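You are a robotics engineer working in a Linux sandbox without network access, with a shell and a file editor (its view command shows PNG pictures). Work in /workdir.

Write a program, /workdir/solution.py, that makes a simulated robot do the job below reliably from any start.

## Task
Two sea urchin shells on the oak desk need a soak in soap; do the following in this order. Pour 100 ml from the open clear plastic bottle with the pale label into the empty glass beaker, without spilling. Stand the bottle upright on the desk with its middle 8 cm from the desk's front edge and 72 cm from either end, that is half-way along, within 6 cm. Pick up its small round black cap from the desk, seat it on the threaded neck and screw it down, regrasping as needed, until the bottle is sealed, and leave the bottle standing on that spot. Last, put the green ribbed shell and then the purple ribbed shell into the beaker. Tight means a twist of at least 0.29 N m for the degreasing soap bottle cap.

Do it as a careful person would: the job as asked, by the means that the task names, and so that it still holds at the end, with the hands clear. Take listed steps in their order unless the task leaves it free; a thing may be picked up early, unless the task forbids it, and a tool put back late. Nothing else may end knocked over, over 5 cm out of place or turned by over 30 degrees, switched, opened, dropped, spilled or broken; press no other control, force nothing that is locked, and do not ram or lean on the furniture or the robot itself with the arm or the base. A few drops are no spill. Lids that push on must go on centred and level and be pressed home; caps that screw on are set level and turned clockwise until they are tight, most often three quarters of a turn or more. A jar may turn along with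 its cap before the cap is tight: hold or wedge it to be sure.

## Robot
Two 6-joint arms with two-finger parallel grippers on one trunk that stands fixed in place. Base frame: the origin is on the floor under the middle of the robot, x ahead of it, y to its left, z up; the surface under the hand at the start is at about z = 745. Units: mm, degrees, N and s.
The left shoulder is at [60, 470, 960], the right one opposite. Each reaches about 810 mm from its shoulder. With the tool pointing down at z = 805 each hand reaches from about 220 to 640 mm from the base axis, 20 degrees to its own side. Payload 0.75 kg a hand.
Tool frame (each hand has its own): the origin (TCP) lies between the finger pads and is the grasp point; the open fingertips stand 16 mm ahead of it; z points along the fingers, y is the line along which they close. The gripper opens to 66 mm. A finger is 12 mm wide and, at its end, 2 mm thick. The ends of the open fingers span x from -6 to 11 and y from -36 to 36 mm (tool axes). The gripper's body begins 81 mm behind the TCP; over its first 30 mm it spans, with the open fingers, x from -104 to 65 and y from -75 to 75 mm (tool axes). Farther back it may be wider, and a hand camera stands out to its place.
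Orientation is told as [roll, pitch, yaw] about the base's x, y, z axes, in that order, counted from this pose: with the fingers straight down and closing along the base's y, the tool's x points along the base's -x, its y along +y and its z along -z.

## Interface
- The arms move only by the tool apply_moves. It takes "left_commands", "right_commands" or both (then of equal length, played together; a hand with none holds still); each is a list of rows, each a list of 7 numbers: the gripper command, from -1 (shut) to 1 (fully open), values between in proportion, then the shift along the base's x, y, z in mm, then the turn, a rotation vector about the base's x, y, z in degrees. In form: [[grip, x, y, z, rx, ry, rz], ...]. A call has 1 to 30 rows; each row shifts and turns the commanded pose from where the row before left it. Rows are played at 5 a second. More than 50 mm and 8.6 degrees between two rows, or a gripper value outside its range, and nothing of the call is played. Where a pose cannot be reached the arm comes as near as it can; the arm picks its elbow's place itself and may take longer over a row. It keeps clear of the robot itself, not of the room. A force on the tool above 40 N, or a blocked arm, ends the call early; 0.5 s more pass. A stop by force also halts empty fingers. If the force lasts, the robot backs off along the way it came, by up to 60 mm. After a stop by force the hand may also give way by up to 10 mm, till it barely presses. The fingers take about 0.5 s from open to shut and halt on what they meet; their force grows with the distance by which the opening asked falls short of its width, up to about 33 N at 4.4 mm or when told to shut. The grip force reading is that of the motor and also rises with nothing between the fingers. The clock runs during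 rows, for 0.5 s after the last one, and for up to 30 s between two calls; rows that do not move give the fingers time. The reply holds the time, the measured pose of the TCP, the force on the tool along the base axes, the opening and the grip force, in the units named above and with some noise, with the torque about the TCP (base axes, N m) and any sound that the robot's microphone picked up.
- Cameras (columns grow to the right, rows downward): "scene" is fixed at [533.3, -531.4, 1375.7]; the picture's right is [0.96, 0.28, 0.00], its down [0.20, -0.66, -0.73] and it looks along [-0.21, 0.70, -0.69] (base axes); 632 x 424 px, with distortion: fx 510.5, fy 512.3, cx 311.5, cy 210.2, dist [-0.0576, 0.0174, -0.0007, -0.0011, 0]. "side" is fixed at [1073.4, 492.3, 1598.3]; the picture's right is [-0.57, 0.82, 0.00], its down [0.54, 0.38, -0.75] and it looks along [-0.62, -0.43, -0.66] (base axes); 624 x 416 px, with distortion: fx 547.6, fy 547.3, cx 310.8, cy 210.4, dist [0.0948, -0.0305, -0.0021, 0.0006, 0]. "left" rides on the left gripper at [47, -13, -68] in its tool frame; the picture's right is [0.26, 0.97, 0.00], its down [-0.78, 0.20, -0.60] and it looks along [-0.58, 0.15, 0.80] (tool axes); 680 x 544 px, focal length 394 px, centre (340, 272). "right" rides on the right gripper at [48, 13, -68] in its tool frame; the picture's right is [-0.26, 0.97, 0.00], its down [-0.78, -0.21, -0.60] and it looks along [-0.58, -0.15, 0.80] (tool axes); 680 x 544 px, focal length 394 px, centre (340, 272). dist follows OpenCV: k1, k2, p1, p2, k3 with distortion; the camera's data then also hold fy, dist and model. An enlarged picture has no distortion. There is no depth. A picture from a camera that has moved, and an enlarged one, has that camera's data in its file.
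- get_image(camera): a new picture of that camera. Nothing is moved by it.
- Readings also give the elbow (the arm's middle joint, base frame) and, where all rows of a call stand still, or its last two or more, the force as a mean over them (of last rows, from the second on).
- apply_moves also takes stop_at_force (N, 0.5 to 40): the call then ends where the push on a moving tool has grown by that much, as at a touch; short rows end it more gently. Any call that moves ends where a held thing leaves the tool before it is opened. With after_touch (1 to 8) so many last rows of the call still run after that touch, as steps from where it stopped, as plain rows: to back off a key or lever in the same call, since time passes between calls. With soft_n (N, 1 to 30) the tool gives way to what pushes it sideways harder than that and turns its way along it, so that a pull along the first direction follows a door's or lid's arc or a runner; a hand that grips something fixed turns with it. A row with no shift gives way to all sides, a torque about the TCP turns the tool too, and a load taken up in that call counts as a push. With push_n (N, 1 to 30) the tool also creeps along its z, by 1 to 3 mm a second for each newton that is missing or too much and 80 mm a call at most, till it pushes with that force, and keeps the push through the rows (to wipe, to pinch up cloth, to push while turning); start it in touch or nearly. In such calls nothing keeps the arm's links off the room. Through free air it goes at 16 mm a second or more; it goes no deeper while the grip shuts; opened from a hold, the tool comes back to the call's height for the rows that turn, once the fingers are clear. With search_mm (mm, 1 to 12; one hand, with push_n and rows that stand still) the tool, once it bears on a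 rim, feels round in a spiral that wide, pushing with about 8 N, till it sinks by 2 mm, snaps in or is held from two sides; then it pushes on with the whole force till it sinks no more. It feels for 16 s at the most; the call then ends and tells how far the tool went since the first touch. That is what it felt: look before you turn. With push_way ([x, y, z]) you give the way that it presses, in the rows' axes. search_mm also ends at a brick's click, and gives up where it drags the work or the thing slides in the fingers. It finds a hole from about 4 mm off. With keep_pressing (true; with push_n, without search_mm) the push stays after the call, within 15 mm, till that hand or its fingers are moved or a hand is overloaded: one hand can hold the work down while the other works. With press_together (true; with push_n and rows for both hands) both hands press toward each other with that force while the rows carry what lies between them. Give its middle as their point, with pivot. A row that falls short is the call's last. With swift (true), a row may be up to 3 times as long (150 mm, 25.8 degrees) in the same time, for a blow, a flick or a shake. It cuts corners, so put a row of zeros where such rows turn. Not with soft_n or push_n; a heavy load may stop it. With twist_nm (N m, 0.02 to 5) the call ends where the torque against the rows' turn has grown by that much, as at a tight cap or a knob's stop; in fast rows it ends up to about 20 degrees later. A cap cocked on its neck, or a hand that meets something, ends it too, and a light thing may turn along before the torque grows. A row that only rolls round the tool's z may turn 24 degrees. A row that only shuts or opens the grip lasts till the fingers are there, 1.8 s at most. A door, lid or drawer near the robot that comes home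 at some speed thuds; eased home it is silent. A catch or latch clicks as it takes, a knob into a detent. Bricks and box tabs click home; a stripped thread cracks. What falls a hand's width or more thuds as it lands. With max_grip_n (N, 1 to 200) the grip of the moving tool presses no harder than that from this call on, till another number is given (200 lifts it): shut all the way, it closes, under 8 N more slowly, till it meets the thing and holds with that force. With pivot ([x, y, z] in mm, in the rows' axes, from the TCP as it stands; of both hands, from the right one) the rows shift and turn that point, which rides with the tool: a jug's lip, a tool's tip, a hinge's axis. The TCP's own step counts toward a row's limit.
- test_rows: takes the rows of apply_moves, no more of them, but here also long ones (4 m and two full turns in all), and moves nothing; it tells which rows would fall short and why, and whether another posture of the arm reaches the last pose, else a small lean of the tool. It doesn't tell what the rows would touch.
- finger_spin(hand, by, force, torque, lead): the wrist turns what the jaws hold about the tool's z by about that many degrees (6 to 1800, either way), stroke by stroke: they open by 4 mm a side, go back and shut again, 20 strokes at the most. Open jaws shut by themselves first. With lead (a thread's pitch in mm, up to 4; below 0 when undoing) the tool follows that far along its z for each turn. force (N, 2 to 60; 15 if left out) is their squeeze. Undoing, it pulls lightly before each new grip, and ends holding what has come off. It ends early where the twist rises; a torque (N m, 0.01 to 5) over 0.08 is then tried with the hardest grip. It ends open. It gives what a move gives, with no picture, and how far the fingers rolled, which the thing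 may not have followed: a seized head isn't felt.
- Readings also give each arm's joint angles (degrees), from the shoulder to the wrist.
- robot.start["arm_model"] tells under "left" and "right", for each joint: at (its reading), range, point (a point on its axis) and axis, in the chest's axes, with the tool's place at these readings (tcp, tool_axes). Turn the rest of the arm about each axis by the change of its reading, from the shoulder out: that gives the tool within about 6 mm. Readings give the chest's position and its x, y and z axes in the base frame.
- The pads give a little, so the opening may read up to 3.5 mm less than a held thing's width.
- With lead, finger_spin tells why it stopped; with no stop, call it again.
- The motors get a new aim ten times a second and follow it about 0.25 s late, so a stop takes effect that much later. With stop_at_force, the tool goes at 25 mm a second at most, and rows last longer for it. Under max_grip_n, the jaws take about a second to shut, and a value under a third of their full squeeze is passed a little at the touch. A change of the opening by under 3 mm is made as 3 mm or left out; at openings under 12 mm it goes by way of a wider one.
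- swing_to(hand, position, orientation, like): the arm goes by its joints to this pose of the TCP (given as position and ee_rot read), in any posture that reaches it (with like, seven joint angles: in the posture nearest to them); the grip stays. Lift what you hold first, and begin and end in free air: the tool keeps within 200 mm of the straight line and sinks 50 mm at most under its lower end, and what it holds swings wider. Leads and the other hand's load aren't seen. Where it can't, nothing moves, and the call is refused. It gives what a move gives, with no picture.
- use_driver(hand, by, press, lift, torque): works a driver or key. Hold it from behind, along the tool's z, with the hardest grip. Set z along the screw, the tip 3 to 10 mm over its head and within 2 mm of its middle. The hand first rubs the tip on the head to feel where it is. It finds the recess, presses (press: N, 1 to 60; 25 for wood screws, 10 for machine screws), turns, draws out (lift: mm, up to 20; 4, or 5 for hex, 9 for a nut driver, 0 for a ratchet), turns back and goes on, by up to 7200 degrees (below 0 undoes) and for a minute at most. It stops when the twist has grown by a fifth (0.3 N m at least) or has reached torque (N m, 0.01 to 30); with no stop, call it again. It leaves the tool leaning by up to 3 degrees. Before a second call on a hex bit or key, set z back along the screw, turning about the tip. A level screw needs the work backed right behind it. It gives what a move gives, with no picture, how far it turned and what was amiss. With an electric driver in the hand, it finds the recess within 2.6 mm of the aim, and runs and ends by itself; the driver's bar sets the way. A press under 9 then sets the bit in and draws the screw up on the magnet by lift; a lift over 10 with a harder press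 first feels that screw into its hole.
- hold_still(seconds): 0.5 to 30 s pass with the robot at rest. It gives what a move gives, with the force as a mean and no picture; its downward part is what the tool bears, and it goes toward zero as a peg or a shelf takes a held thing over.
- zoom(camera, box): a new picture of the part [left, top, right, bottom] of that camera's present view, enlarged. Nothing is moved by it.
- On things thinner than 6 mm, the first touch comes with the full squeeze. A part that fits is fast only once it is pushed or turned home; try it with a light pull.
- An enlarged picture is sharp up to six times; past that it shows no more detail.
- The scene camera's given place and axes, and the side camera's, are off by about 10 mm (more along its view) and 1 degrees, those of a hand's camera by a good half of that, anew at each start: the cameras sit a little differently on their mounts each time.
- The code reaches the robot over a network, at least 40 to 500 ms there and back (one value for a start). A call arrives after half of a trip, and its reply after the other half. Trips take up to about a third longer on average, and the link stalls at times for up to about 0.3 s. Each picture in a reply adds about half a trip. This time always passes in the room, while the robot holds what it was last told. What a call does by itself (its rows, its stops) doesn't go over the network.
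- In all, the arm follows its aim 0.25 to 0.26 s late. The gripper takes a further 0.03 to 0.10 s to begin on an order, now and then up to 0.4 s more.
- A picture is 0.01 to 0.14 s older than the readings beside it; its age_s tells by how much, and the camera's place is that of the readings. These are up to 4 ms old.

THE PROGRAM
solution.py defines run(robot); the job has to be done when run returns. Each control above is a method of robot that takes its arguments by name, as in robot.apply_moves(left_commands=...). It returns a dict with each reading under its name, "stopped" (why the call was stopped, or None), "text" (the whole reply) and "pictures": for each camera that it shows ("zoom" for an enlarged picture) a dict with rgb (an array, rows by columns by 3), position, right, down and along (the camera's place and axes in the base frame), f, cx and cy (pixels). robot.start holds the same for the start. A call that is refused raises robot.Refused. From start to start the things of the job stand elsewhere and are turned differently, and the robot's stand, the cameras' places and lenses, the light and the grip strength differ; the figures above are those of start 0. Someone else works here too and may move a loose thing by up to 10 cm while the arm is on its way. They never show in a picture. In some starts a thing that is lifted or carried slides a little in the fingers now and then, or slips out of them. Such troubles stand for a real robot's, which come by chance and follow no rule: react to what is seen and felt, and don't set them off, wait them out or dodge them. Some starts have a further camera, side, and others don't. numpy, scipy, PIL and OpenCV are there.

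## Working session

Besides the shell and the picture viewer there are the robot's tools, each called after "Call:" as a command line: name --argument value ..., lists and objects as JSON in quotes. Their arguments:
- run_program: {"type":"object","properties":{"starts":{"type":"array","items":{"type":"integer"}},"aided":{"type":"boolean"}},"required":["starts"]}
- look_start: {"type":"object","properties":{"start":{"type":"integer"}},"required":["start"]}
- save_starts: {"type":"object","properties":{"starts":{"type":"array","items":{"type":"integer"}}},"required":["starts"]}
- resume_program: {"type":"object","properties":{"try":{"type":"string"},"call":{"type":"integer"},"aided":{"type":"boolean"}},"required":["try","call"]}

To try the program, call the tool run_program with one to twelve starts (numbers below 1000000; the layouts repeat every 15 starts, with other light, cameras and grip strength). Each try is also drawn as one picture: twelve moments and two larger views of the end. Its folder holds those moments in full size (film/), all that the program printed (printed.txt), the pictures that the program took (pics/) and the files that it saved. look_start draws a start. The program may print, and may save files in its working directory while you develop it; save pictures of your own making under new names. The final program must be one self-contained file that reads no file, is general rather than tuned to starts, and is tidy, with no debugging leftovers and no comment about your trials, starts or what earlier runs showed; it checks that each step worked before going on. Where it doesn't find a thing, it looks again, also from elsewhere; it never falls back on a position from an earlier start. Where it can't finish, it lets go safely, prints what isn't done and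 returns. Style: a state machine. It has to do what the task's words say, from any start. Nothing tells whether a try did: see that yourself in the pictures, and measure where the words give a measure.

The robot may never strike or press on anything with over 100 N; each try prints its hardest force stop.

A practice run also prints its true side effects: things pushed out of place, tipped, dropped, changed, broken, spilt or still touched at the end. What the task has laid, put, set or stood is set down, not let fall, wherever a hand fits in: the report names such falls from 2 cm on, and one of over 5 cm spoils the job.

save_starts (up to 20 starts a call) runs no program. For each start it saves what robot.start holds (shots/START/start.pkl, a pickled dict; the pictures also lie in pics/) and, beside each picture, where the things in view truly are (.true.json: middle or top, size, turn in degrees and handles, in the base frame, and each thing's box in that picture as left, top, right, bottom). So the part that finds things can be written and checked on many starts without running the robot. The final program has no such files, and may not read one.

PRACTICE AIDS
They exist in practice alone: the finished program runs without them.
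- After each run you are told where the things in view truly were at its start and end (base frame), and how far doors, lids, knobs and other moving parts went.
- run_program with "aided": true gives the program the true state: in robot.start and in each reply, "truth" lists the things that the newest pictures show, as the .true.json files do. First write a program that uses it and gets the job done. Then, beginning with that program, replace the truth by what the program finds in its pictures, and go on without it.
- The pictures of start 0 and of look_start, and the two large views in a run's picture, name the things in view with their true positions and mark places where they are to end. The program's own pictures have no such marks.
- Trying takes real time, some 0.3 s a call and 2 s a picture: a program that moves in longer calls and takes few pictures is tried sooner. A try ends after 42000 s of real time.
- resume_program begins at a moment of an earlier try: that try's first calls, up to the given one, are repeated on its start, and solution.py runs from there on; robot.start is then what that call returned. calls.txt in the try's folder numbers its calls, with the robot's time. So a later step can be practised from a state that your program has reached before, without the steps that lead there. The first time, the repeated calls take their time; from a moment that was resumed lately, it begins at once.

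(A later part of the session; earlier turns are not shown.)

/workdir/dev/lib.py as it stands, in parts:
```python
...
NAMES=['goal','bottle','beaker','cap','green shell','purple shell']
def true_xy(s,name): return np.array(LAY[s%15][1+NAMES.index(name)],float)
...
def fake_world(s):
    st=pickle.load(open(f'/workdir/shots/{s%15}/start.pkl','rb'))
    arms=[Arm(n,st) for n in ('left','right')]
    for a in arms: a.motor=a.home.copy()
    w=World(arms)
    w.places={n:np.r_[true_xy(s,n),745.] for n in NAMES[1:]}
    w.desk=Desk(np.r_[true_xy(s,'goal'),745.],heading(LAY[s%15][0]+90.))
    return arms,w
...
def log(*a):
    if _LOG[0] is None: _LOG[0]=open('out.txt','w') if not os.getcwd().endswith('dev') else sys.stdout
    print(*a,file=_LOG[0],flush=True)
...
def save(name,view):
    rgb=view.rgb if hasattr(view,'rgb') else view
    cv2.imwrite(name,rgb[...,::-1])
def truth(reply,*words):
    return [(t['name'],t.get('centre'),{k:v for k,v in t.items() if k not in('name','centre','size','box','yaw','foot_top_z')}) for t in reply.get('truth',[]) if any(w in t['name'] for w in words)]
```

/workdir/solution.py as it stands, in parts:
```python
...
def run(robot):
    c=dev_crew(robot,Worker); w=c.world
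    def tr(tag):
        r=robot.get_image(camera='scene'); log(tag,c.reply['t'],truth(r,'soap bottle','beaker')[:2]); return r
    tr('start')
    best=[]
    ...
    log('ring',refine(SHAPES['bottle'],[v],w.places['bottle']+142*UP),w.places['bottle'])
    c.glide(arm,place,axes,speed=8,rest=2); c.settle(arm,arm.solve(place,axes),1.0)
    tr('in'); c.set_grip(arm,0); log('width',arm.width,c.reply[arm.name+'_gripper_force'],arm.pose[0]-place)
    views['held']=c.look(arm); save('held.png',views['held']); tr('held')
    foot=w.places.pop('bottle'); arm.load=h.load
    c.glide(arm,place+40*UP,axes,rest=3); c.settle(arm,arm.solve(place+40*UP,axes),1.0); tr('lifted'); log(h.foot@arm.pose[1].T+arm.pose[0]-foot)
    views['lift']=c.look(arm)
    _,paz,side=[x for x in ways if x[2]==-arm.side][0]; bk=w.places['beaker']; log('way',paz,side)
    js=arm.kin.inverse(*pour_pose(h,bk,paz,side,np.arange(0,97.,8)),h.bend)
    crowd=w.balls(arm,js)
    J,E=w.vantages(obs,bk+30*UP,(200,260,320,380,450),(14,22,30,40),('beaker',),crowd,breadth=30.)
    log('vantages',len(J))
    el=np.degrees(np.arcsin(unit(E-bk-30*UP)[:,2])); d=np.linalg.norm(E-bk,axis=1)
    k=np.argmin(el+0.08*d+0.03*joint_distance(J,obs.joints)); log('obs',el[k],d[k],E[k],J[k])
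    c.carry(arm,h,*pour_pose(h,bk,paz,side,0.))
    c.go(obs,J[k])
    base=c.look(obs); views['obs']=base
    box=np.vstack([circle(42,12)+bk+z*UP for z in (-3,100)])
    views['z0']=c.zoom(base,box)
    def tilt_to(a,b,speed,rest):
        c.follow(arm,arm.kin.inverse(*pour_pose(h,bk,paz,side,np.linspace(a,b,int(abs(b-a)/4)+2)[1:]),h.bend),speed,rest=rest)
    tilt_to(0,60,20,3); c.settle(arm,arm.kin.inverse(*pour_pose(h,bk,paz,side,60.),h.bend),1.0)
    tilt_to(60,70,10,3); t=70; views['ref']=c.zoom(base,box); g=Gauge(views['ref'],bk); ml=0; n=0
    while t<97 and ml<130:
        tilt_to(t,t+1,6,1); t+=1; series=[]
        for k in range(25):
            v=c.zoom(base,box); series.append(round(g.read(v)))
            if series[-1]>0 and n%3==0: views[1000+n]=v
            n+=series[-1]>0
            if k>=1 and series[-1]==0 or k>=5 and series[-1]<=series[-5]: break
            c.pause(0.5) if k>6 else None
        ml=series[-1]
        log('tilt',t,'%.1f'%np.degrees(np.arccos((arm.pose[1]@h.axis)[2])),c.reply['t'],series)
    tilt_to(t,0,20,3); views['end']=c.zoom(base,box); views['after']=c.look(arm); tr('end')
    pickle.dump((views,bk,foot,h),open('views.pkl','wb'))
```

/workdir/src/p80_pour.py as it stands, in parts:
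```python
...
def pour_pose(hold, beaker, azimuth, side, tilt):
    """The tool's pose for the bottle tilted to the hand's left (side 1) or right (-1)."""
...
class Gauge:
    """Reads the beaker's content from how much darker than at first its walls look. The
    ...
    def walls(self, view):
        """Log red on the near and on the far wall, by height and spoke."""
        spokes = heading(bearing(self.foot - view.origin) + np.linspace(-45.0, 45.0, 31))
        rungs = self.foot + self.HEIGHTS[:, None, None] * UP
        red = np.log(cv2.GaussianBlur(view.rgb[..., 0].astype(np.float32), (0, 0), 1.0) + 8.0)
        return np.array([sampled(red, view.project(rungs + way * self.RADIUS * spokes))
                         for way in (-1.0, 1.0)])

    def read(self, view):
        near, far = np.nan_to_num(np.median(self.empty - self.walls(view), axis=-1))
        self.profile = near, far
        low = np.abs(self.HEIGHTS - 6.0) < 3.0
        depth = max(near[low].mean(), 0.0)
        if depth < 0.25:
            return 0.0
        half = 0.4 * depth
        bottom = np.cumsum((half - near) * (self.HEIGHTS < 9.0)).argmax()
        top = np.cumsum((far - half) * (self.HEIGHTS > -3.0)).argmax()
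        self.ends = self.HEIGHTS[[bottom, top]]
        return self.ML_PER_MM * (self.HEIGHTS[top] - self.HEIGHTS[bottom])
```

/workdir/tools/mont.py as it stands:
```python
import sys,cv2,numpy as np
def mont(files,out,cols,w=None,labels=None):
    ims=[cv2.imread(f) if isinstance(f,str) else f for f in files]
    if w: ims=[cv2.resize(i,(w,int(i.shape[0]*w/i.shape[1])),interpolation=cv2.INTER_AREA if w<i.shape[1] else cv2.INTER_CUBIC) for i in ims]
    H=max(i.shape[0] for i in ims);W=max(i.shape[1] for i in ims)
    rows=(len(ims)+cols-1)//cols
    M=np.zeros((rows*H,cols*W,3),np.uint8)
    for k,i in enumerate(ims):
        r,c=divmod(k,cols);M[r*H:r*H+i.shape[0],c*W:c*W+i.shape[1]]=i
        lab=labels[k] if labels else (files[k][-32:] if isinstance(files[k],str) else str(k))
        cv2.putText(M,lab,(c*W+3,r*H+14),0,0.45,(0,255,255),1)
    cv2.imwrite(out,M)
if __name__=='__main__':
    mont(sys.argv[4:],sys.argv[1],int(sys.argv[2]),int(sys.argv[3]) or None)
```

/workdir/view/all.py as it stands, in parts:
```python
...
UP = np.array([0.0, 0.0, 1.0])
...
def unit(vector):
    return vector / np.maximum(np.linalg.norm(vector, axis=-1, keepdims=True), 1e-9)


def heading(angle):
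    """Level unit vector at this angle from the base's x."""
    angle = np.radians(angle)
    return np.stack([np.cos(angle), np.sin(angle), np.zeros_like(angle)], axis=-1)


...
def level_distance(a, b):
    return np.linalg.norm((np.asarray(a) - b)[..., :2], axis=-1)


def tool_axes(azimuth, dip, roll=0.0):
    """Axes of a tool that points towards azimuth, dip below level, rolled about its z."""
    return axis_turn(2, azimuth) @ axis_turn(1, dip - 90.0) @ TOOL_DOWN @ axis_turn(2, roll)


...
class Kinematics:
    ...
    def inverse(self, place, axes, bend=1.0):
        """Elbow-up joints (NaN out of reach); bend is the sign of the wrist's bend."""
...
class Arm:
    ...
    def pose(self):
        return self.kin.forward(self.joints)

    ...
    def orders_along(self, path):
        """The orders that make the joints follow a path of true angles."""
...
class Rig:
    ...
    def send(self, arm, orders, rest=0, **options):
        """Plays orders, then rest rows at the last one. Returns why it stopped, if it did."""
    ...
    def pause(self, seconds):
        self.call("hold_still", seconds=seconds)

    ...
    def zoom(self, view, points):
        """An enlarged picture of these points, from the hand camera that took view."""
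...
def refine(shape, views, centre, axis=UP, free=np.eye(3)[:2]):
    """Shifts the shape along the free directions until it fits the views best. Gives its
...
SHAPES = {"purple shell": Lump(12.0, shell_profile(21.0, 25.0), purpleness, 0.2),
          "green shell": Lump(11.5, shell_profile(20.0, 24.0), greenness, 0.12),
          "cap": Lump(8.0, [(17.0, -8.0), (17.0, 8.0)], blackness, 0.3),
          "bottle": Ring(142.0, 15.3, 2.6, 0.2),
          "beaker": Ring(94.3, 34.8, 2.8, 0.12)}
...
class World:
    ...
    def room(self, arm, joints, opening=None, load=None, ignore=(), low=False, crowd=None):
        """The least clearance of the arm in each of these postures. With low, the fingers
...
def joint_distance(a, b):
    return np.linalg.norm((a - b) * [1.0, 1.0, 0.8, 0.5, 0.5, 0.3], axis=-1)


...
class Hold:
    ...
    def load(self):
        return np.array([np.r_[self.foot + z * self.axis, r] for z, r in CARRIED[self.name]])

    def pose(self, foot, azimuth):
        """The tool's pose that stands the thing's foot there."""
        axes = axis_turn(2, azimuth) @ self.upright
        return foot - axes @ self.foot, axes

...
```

View /workdir/view/m.png

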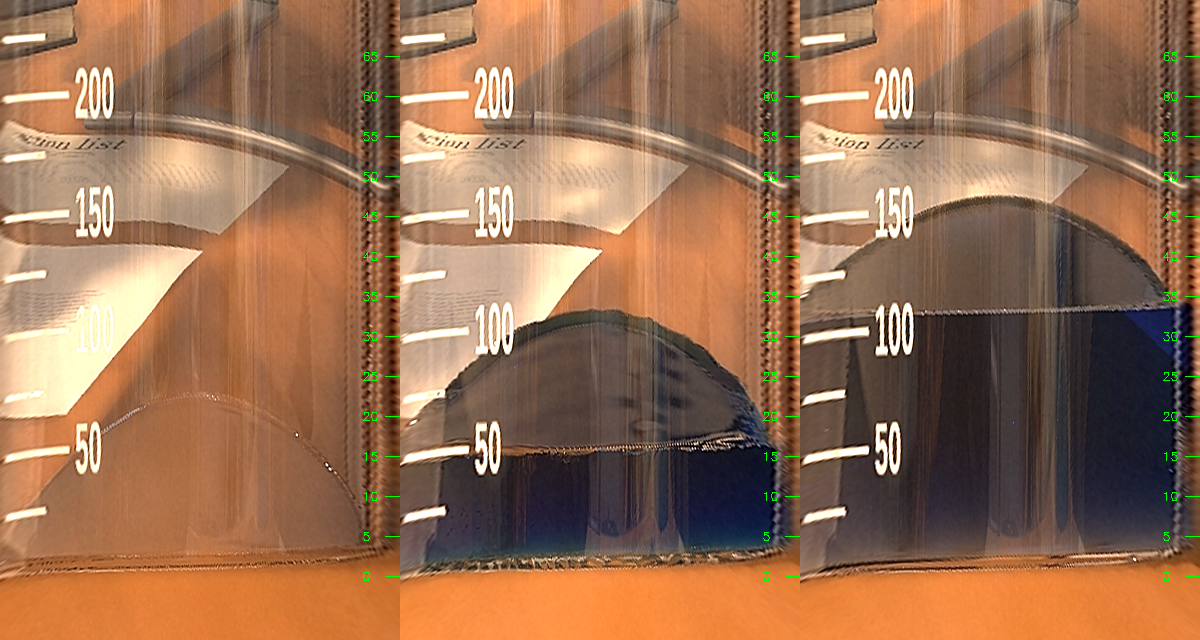

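```bash
cd /workdir; python - <<'E'
p='src/p80_pour.py'; s=open(p).read()
i=s.index("    def read(self, view):")
s=s[:i]+'''    def read(self, view):
        """The content in ml; a puddle that does not yet cover the bottom gives up to 20."""
        near, far = np.nan_to_num(np.median(self.empty - self.walls(view), axis=-1))
        self.profile = near, far
        floor = far[np.abs(self.HEIGHTS + 2.0) < 3.0].mean()
        side = near[np.abs(self.HEIGHTS - 6.0) < 2.0].mean()
        if side < 0.3:
            return 20.0 * np.mean(far[(self.HEIGHTS > -12.0) & (self.HEIGHTS < 3.0)] > 0.25)
        bottom = np.cumsum((0.4 * side - near) * (self.HEIGHTS < 9.0)).argmax()
        top = np.cumsum((far - 0.25) * (self.HEIGHTS > -3.0)).argmax()
        self.ends = self.HEIGHTS[[bottom, top]]
        return self.ML_PER_MM * (self.HEIGHTS[top] - self.HEIGHTS[bottom] + 0.7)
'''
open(p,'w').write(s)
s=open('solution.py').read()
i=s.index("    tilt_to(60,70,10,3)"); j=s.index("    tilt_to(t,0,20,3)")
s=s[:i]+"""    tilt_to(60,74,10,3); t=74; views['ref']=c.zoom(base,box); g=Gauge(views['ref'],bk)
    def rows(ts): c.send(arm,arm.orders_along(arm.kin.inverse(*pour_pose(h,bk,paz,side,np.array(ts,float)),h.bend)))
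    def steady(tag):
        ser=[]
        for k in range(12):
            v=c.zoom(base,box); ser.append(round(g.read(v)))
            if ser[-1]==0 or k>=1 and ser[-1]<=ser[-2]+1: break
            c.pause(0.5)
        if ser[-1]>0:
            views[1000+len(views)]=v
            log(tag,'%.1f %.1f'%(t,np.degrees(np.arccos((arm.pose[1]@h.axis)[2]))),ser)
        return ser[-1]
    ml=0
    while t<97 and ml<22:
        t+=1; rows([t,t]); ml=steady('step')
    for peak,hold,end in ((7.5,2,3),(7.5,0,1),(7.5,1,2),(7.5,0,1),(9,0,1),(7.5,1,2)):
        if t+peak>106 or ml>150: break
        rows([t+peak/2,t+peak]+[t+peak]*hold+[t+end]*2); t+=end; ml=steady('kick %s %s %s'%(peak,hold,end))
"""+s[j:]
s=s.replace("    def tr(tag):\n        r=robot.get_image(camera='scene'); log(tag,c.reply['t'],truth(r,'soap bottle','beaker')[:2]); return r\n","    def tr(tag): pass\n")
s=s.replace("np.arange(0,97.,8)","np.arange(0,105.,8)")
s=s.replace("k=np.argmin(el+0.08*d+0.03*joint_distance(J,obs.joints))","k=np.argmin(np.abs(el-20)+0.08*d+0.03*joint_distance(J,obs.joints)+30*(unit(bk-E)@w.desk.inward).clip(0))")
s=s.replace("(14,22,30,40)","(14,20,26,32)")
open('solution.py','w').write(s)
E
```

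```text
(no output)
```

Call:
run_program --starts '[1,0,4,6]'

```text
start 1: the program ran to its end; ended at 121 s after 98 calls; force stops 0; side effects: soap bottle is still touched; picture: runs/013_start1/film.png
truly, at the start (base frame, mm): degreasing soap bottle middle [397.0, 89.0, 824.0], turned 49.0 degrees; lab beaker middle [510.0, 349.0, 792.0], turned -56.0 degrees; desk top top [640.0, 210.0, 745.0], turned -90.0 degrees; sea urchin shell middle [506.0, -53.0, 757.0], turned -96.0 degrees; sea urchin shell middle [555.0, 114.0, 757.0], turned 70.0 degrees; degreasing soap bottle cap middle [380.0, 320.0, 753.0], turned -90.0 degrees; folded invoice middle [435.0, 505.0, 745.0], its own corners [[321.0, 534.0, 745.0], [490.0, 401.0, 745.0], [549.0, 476.0, 745.0], [380.0, 609.0, 745.0]], 100% lying open; leaflet middle [510.0, 585.0, 745.0], its own corners [[406.0, 617.0, 745.0], [559.0, 488.0, 745.0], [614.0, 553.0, 745.0], [461.0, 682.0, 745.0]], 100% lying open; earbud case lid middle [389.0, 700.0, 765.0], turned to -0.0 degrees (shut 0.0, open 110.0)
truly, at the end (base frame, mm): degreasing soap bottle middle [536.0, 441.0, 879.0], turned 81.0 degrees; lab beaker middle [510.0, 349.0, 792.0], turned -56.0 degrees; desk top top [640.0, 210.0, 745.0], turned -90.0 degrees; sea urchin shell middle [506.0, -53.0, 757.0], turned -96.0 degrees; sea urchin shell middle [555.0, 114.0, 757.0], turned 70.0 degrees; folded invoice middle [435.0, 505.0, 745.0], its own corners [[321.0, 534.0, 745.0], [490.0, 401.0, 745.0], [549.0, 476.0, 745.0], [380.0, 609.0, 745.0]], 100% lying open; leaflet middle [510.0, 585.0, 745.0], its own corners [[406.0, 617.0, 745.0], [559.0, 488.0, 745.0], [614.0, 553.0, 745.0], [461.0, 682.0, 745.0]], 100%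 lying open; degreasing soap bottle cap middle [380.0, 320.0, 753.0], turned -90.0 degrees; laptop middle [696.0, 640.0, 830.0], turned -40.0 degrees; keyboard middle [675.0, 155.0, 753.0], turned -89.0 degrees; laptop stand middle [695.0, 639.0, 798.0], turned -40.0 degrees; computer mouse middle [680.0, -230.0, 767.0], turned -20.0 degrees; wide monitor middle [889.0, 120.0, 981.0], turned -90.0 degrees; earbud case lid middle [389.0, 700.0, 765.0], turned to -0.0 degrees (shut 0.0, open 110.0); mouse mat middle [630.0, -250.0, 746.0], turned -94.0 degrees; china chick middle [830.0, 145.0, 766.0], turned -90.0 degrees
truly, parts that move: earbud case lid turns from 0 (shut) to 110 (open) degrees: -0 at the start, -0 to -0 on the way, -0 at the end; laptop lid turns from 0 (shut) to 125 (open) degrees: 97 at the start, 97 to 97 on the way, 97 at the end; laptop power button slides from 0 (shut) to 3 (open) mm: -0 at the start, -0 to -0 on the way, -0 at the end

start 0: the program ran to its end; ended at 136 s after 120 calls; force stops 0; side effects: soap bottle is still touched; picture: runs/013_start0/film.png
truly, at the start (base frame, mm): degreasing soap bottle middle [459.0, -39.0, 824.0], turned 43.0 degrees; lab beaker middle [625.0, 99.0, 792.0], turned -152.0 degrees; desk top top [672.0, -92.0, 745.0], turned -135.0 degrees; sea urchin shell middle [450.0, -164.0, 757.0], turned 66.0 degrees; sea urchin shell middle [523.0, -81.0, 757.0], turned 39.0 degrees; degreasing soap bottle cap middle [566.0, 170.0, 753.0], turned -135.0 degrees; mouse mat middle [339.0, -410.0, 746.0], turned -139.0 degrees; computer mouse middle [389.0, -431.0, 767.0], turned -65.0 degrees; keyboard middle [658.0, -156.0, 753.0], turned -134.0 degrees
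truly, at the end (base frame, mm): degreasing soap bottle middle [676.0, 180.0, 877.0], turned 62.0 degrees; lab beaker middle [625.0, 99.0, 792.0], turned -152.0 degrees; desk top top [672.0, -92.0, 745.0], turned -135.0 degrees; sea urchin shell middle [450.0, -164.0, 757.0], turned 66.0 degrees; sea urchin shell middle [523.0, -81.0, 757.0], turned 39.0 degrees; folded invoice middle [735.0, 262.0, 745.0], its own corners [[675.0, 363.0, 745.0], [701.0, 149.0, 745.0], [796.0, 161.0, 745.0], [769.0, 374.0, 745.0]], 100% lying open; degreasing soap bottle cap middle [566.0, 170.0, 753.0], turned -135.0 degrees; keyboard middle [658.0, -156.0, 753.0], turned -134.0 degrees; leaflet middle [845.0, 265.0, 745.0], its own corners [[794.0, 361.0, 745.0], [811.0, 162.0, 745.0], [896.0, 169.0, 745.0], [879.0, 368.0, 745.0]], 100% lying open; earbud case lid middle [841.0, 432.0, 765.0], turned to -0.0 degrees (shut 0.0, open 110.0); earbud case middle [841.0, 431.0, 753.0], turned -123.0 degrees; laptop middle [1015.0, 173.0, 830.0], turned -85.0 degrees; laptop stand middle [1014.0, 173.0, 798.0], turned -85.0 degrees; china chick middle [760.0, -272.0, 766.0], turned -135.0 degrees; postcard middle [976.0, -148.0, 745.0], turned -120.0 degrees
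truly, parts that move: desk lamp shade turns from -10 (shut) to 45 (open) degrees: -0 at the start, -0 to -0 on the way, -0 at the end; desk lamp lower arm turns from -30 (shut) to 20 (open) degrees: -0 at the start, -0 to -0 on the way, -0 at the end; desk lamp switch turns from 0 (shut) to 50 (open) degrees: -0 at the start, -0 to -0 on the way, -0 at the end; earbud case lid turns from 0 (shut) to 110 (open) degrees: -0 at the start, -0 to -0 on the way, -0 at the end; wide monitor power button slides from 0 (shut) to 3 (open) mm: -0 at the start, -0 to -0 on the way, -0 at the end; laptop lid turns from 0 (shut) to 125 (open) degrees: 97 at the start, 97 to 97 on the way, 97 at the end

start 4: the program crashed; ended at 108 s after 107 calls; force stops 0; side effects: soap bottle tipped; soap bottle is still touched; picture: runs/013_start4/film.png
truly, at the start (base frame, mm): degreasing soap bottle middle [449.0, 250.0, 824.0], turned -173.0 degrees; lab beaker middle [534.0, 135.0, 792.0], turned 9.0 degrees; desk top top [640.0, 160.0, 745.0], turned -90.0 degrees; sea urchin shell middle [458.0, -26.0, 757.0], turned -39.0 degrees; sea urchin shell middle [425.0, 85.0, 757.0], turned -5.0 degrees; degreasing soap bottle cap middle [380.0, 270.0, 753.0], turned -90.0 degrees
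truly, at the end (base frame, mm): degreasing soap bottle middle [586.0, 204.0, 880.0], turned 131.0 degrees; lab beaker middle [534.0, 135.0, 792.0], turned 9.0 degrees; desk top top [640.0, 160.0, 745.0], turned -90.0 degrees; sea urchin shell middle [458.0, -26.0, 757.0], turned -39.0 degrees; sea urchin shell middle [425.0, 85.0, 757.0], turned -5.0 degrees; keyboard middle [675.0, 105.0, 753.0], turned -89.0 degrees; degreasing soap bottle cap middle [380.0, 270.0, 753.0], turned -90.0 degrees; folded invoice middle [435.0, 455.0, 745.0], its own corners [[321.0, 484.0, 745.0], [491.0, 351.0, 745.0], [549.0, 426.0, 745.0], [380.0, 559.0, 745.0]], 100% lying open; wide monitor middle [889.0, 70.0, 981.0], turned -90.0 degrees; computer mouse middle [680.0, -280.0, 767.0], turned -20.0 degrees; postcard middle [895.0, 335.0, 745.0], turned -75.0 degrees; mouse mat middle [630.0, -300.0, 746.0], turned -94.0 degrees; leaflet middle [510.0, 535.0, 745.0], its own corners [[406.0, 567.0, 745.0], [559.0, 438.0, 745.0], [614.0, 503.0, 745.0], [461.0, 632.0, 745.0]], 100% lying open; laptop middle [696.0, 590.0, 830.0], turned -40.0 degrees; laptop stand middle [695.0, 589.0, 798.0], turned -40.0 degrees
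truly, parts that move: earbud case lid turns from 0 (shut) to 110 (open) degrees: -0 at the start, -0 to -0 on the way, -0 at the end
Traceback (most recent call last):
  File "solution.py", line 56, in run
    rows([t+peak/2,t+peak]+[t+peak]*hold+[t+end]*2); t+=end; ml=steady('kick %s %s %s'%(peak,hold,end))
    ~~~~^^^^^^^^^^^^^^^^^^^^^^^^^^^^^^^^^^^^^^^^^^^
  File "solution.py", line 40, in rows
    def rows(ts): c.send(arm,arm.orders_along(arm.kin.inverse(*pour_pose(h,bk,paz,side,np.array(ts,float)),h.bend)))
                  ~~~~~~^^^^^^^^^^^^^^^^^^^^^^^^^^^^^^^^^^^^^^^^^^^^^^^^^^^^^^^^^^^^^^^^^^^^^^^^^^^^^^^^^^^^^^^^^^^^
  File "/workdir/view/all.py", line 451, in send
    reply = self.call("apply_moves", **{arm.name + "_commands": arm.rows(part)}, **options)
  File "/workdir/view/all.py", line 440, in call
    raise Setback(f"{control} was refused: {refusal}") from None
lib.Setback: apply_moves was refused: row 3 steps farther than a row can; nothing moved

start 6: the program crashed; ended at 56 s after 24 calls; force stops 0; side effects: none; picture: runs/013_start6/film.png
truly, at the start (base frame, mm): degreasing soap bottle middle [439.0, -120.0, 824.0], turned 2.0 degrees; lab beaker middle [601.0, -107.0, 792.0], turned 41.0 degrees; desk top top [672.0, -163.0, 745.0], turned -135.0 degrees; sea urchin shell middle [438.0, -282.0, 757.0], turned 111.0 degrees; sea urchin shell middle [522.0, -185.0, 757.0], turned -111.0 degrees; degreasing soap bottle cap middle [566.0, 99.0, 753.0], turned -135.0 degrees
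truly, at the end (base frame, mm): degreasing soap bottle middle [446.0, -112.0, 824.0], turned 5.0 degrees; lab beaker middle [601.0, -107.0, 792.0], turned 41.0 degrees; desk top top [672.0, -163.0, 745.0], turned -135.0 degrees; sea urchin shell middle [438.0, -282.0, 757.0], turned 111.0 degrees; sea urchin shell middle [522.0, -185.0, 757.0], turned -111.0 degrees; keyboard middle [658.0, -226.0, 753.0], turned -134.0 degrees; degreasing soap bottle cap middle [566.0, 99.0, 753.0], turned -135.0 degrees; china chick middle [760.0, -343.0, 766.0], turned -135.0 degrees; wide monitor middle [784.0, -402.0, 981.0], turned -135.0 degrees; computer mouse middle [389.0, -502.0, 767.0], turned -65.0 degrees; mouse mat middle [339.0, -481.0, 746.0], turned -139.0 degrees
truly, parts that move: desk lamp shade turns from -10 (shut) to 45 (open) degrees: -0 at the start, -0 to -0 on the way, -0 at the end; desk lamp lower arm turns from -30 (shut) to 20 (open) degrees: -0 at the start, -0 to -0 on the way, -0 at the end; desk lamp switch turns from 0 (shut) to 50 (open) degrees: -0 at the start, -0 to -0 on the way, -0 at the end
Traceback (most recent call last):
  File "solution.py", line 31, in run
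    c.carry(arm,h,*pour_pose(h,bk,paz,side,0.))
    ~~~~~~~^^^^^^^^^^^^^^^^^^^^^^^^^^^^^^^^^^^^
  File "/workdir/view/all.py", line 1191, in carry
    self.follow(arm, max(ways)[2], speed, rest=3)
    ~~~~~~~~~~~^^^^^^^^^^^^^^^^^^^^^^^^^^^^^^^^^^
  File "/workdir/view/all.py", line 473, in follow
    raise Setback(f"the {arm.name} arm was stopped: {stopped}")
lib.Setback: the right arm was stopped: stopped in row 8 (right hand): the held thing left the tool; the commanded pose is now the measured one
```

```bash
cd /workdir/runs; for s in 1 0 4 6; do echo "== $s"; grep -v '^spot\|^way\|^vant' 013_start$s/out.txt | cut -c1-130; done; tail -7 013_start6/calls.txt | tr '\n' ' '; cd ../dev;  python - <<'E'
from lib import *
fs=[]
for s in (1,0):
    views,bk,foot,h=pickle.load(open(f'../runs/013_start{s}/views.pkl','rb'))
    ks=[k for k in views if isinstance(k,int)]
    for k in ks[:1]+ks[-3:]:
        save(f'../view/z_{s}_{k}.png',np.clip(views[k].rgb[::-1,::-1]*1.3,0,255).astype(np.uint8)); fs.append(f'../view/z_{s}_{k}.png')
mont(fs+sorted(glob.glob('../runs/013_start6/film/*'))[-4:],'../view/m.png',4,340)
E
```

```text
== 1
ring (array([391.6 ,  89.4 , 887.33]), np.float64(0.6652538592998798), np.float64(1.0)) [389.8   90.5  745.33]
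width 54.2 27.1 [-0.27  0.22 -0.68]
[ 0.23  0.64 39.62]
obs 20.000000000000014 331.4615916691598 [502.85  48.65 885.97] [ 50.84  57.81  59.11 -63.38 -16.89 -40.57]
step 89.0 89.1 [18, 19]
step 90.0 90.0 [19, 19]
step 91.0 91.2 [19, 19]
step 92.0 92.0 [19, 19]
step 93.0 93.2 [19, 19]
step 94.0 94.0 [19, 19]
step 95.0 95.1 [19, 19]
step 96.0 96.0 [19, 19]
step 97.0 96.8 [19, 19]
kick 7.5 2 3 100.0 100.3 [19, 19]
== 0
ring (array([461.35, -37.85, 884.52]), np.float64(0.5083595422598032), np.float64(1.0)) [461.55 -38.65 742.52]
width 53.0 32.7 [ 0.95 -0.51  0.89]
[ 0.21  0.23 40.19]
obs 20.000000000000007 212.1420319500782 [493.51 -34.34 840.55] [43.38 54.88 59.64  4.   17.53 -4.9 ]
step 89.0 89.5 [16, 33, 46, 49, 49]
kick 7.5 2 3 92.0 92.6 [73, 83, 87, 84]
kick 7.5 0 1 93.0 93.8 [84, 85]
kick 7.5 1 2 95.0 96.1 [104, 113, 117, 113]
kick 7.5 0 1 96.0 96.8 [115, 113]
kick 9 0 1 97.0 97.8 [127, 135, 137, 133]
kick 7.5 1 2 99.0 99.8 [146, 150, 152, 147]
== 4
ring (array([441.65, 247.65, 886.7 ]), np.float64(0.6580579464252179), np.float64(1.0)) [439.05 251.75 744.7 ]
width 54.0 24.0 [ 1.04 -0.23 -0.68]
[ 0.16  0.97 39.63]
obs 20.000000000000004 212.14203195007826 [526.4  -51.79 842.9 ] [  39.44   55.42   59.78   57.75   33.62 -114.61]
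step 84.0 83.9 [6, 15, 15]
step 85.0 84.7 [16, 16]
step 86.0 86.0 [16, 15]
step 87.0 86.9 [15, 16]
step 88.0 88.0 [15, 16]
step 89.0 88.9 [16, 16]
step 90.0 89.9 [18, 39, 48, 53, 55, 53]
kick 7.5 2 3 93.0 93.3 [85, 91, 89]
kick 7.5 0 1 94.0 94.0 [90, 91]
kick 7.5 1 2 96.0 96.3 [107, 113, 118, 108]
kick 7.5 0 1 97.0 97.1 [108, 116, 118, 114]
== 6
ring (array([ 432.7 , -122.55,  885.33]), np.float64(0.5400082881634052), np.float64(1.0)) [ 433.9  -122.15  743.33]
width 53.0 25.7 [-0.27 -0.18  0.19]
[ 0.04  0.26 40.39]
obs 20.000000000000004 212.14203195007826 [597.35  78.49 841.77] [-34.73  60.38  54.64 -73.74  29.9  158.7 ]
18 43.7 s get_image 19 46.4 s apply_moves 20 48.2 s apply_moves 21 49.9 s apply_moves 22 51.6 s apply_moves 23 51.9 s get_image 24 55.6 s apply_moves 
```

View /workdir/view/m.png

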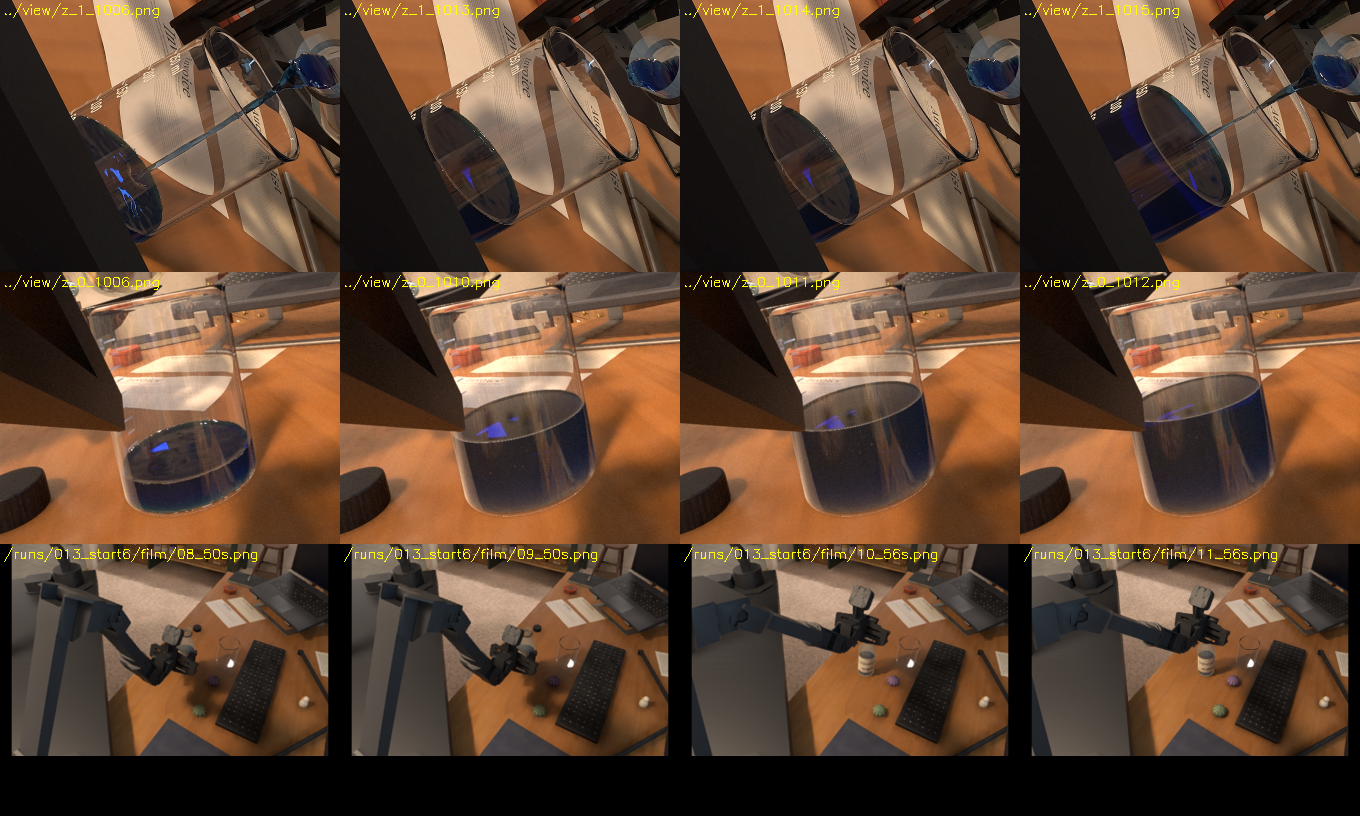

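```bash
cd /workdir/dev; cat > t_reach.py <<'E'
from lib import *
arms,w=fake_world(1); a=arms[0]; k=a.kin
print(k.upper_arm,k.forearm,k.hand,k.crank)
w.places={}; w.desk=None
for z,nm in ((757,'desk'),(845,'rim'),(905,'neck'),(820,'side')):
    out=[]
    for dip in ((90,80,70,60,50,45,40,30) if nm!='side' else (8,12,16,24)):
        r=np.arange(200,830,5.); P=k.shoulder*[1,1,0]+r[:,None]*heading(-40.)+z*UP
        best=[]
        for bend in (1,-1):
            j=k.inverse(P,tool_axes(-40.,dip),bend); ok=w.room(a,j,low=True)>0
            if ok.any(): best.append('%d:%d-%d'%(bend,r[ok].min(),r[ok].max()))
        out.append(f'{dip}>'+','.join(best))
    print(nm,' '.join(out))
for s in range(15):
    print(s,[(int(level_distance(arms[0].kin.shoulder,np.r_[true_xy(s,n),0])),int(level_distance(arms[1].kin.shoulder,np.r_[true_xy(s,n),0]))) for n in NAMES])
E
python t_reach.py
```

```text
305.82957672533905 300.0213992367878 199.70625929098972 11.228648628842013
desk 90>1:260-590 80>1:270-625 70>1:325-655,-1:280-320 60>1:455-685,-1:295-450 50>1:570-705,-1:310-565 45> 40> 30>
rim 90>1:210-580 80>1:210-615 70>1:205-650 60>1:205-685 50>1:470-715,-1:205-465 45>1:545-730,-1:225-540 40>1:610-740,-1:235-605 30>1:710-760,-1:300-705
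neck 90>1:200-570 80>1:200-605 70>1:200-640 60>1:200-675 50>1:200-710 45>1:200-725,-1:290-420 40>1:200-735,-1:235-530 30>1:670-760,-1:245-665
side 8> 12>-1:410-750 16>-1:380-750 24>-1:310-755
0 [(571, 706), (646, 587), (675, 801), (588, 815), (744, 495), (719, 604)]
1 [(412, 751), (508, 652), (465, 934), (353, 852), (687, 610), (609, 765)]
2 [(571, 706), (601, 594), (663, 690), (588, 815), (700, 417), (707, 589)]
3 [(374, 731), (417, 809), (495, 859), (308, 834), (590, 623), (517, 707)]
4 [(445, 706), (446, 818), (580, 768), (377, 806), (635, 596), (530, 664)]
5 [(445, 706), (508, 623), (496, 895), (377, 806), (555, 688), (558, 770)]
6 [(620, 651), (701, 515), (790, 651), (627, 761), (841, 422), (801, 542)]
7 [(412, 751), (401, 789), (502, 881), (353, 852), (611, 642), (653, 711)]
8 [(445, 706), (491, 720), (510, 906), (377, 806), (698, 630), (586, 653)]
9 [(482, 730), (567, 723), (572, 889), (420, 827), (624, 624), (690, 662)]
10 [(374, 731), (535, 614), (431, 813), (308, 834), (635, 634), (492, 714)]
11 [(641, 501), (753, 462), (704, 614), (622, 611), (769, 354), (841, 400)]
12 [(620, 651), (630, 522), (766, 677), (627, 761), (830, 391), (801, 558)]
13 [(411, 685), (442, 716), (523, 791), (335, 787), (612, 587), (583, 725)]
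14 [(374, 731), (474, 605), (453, 830), (308, 834), (547, 638), (566, 726)]
```

```bash
cd /workdir/dev; cat > t_rim.py <<'E'
from lib import *
for r in ('012_start1','013_start1','013_start0'):
    views,bk,foot,h=pickle.load(open(f'../runs/{r}/views.pkl','rb'))
    for k in ('obs','z0','ref'):
        v=views[k]; c0=bk+94.3*UP
        side=unit(np.cross(bk-v.origin,UP)); up=np.cross(side,unit(c0-v.origin))
        c,fit,seen=refine(SHAPES['beaker'],[v],c0,free=np.array([side,up]))
        off=[refine(SHAPES['beaker'],[v],c0+d*heading(a),free=np.array([side,up]))[1] for d in (25,50) for a in np.arange(0,360,45.)]
        print(r,k,c-c0,'%.2f %.1f'%(fit,seen),'off',np.sort(off)[-3:])
E
python t_rim.py
```

```text
012_start1 obs [-3.12  0.72 -2.5 ] 0.10 1.0 off [0.07 0.12 0.15]
012_start1 z0 [-2.65  0.56 -3.2 ] 0.14 1.0 off [0.1  0.13 0.16]
012_start1 ref [-2.64  0.56 -3.  ] 0.16 1.0 off [0.09 0.1  0.11]
013_start1 obs [-0.24  0.23  0.96] 0.19 1.0 off [0.06 0.06 0.09]
013_start1 z0 [0.34 0.38 1.16] 0.45 1.0 off [0.15 0.17 0.26]
013_start1 ref [-0.36  0.32  1.35] 0.35 1.0 off [0.14 0.15 0.16]
013_start0 obs [-1.18  1.22  2.  ] 0.11 0.8 off [0.09 0.11 0.12]
013_start0 z0 [-1.11  1.15  1.8 ] 0.12 0.8 off [0.11 0.11 0.12]
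013_start0 ref [-0.35  0.36  0.4 ] 0.14 0.8 off [0.15 0.15 0.16]
```

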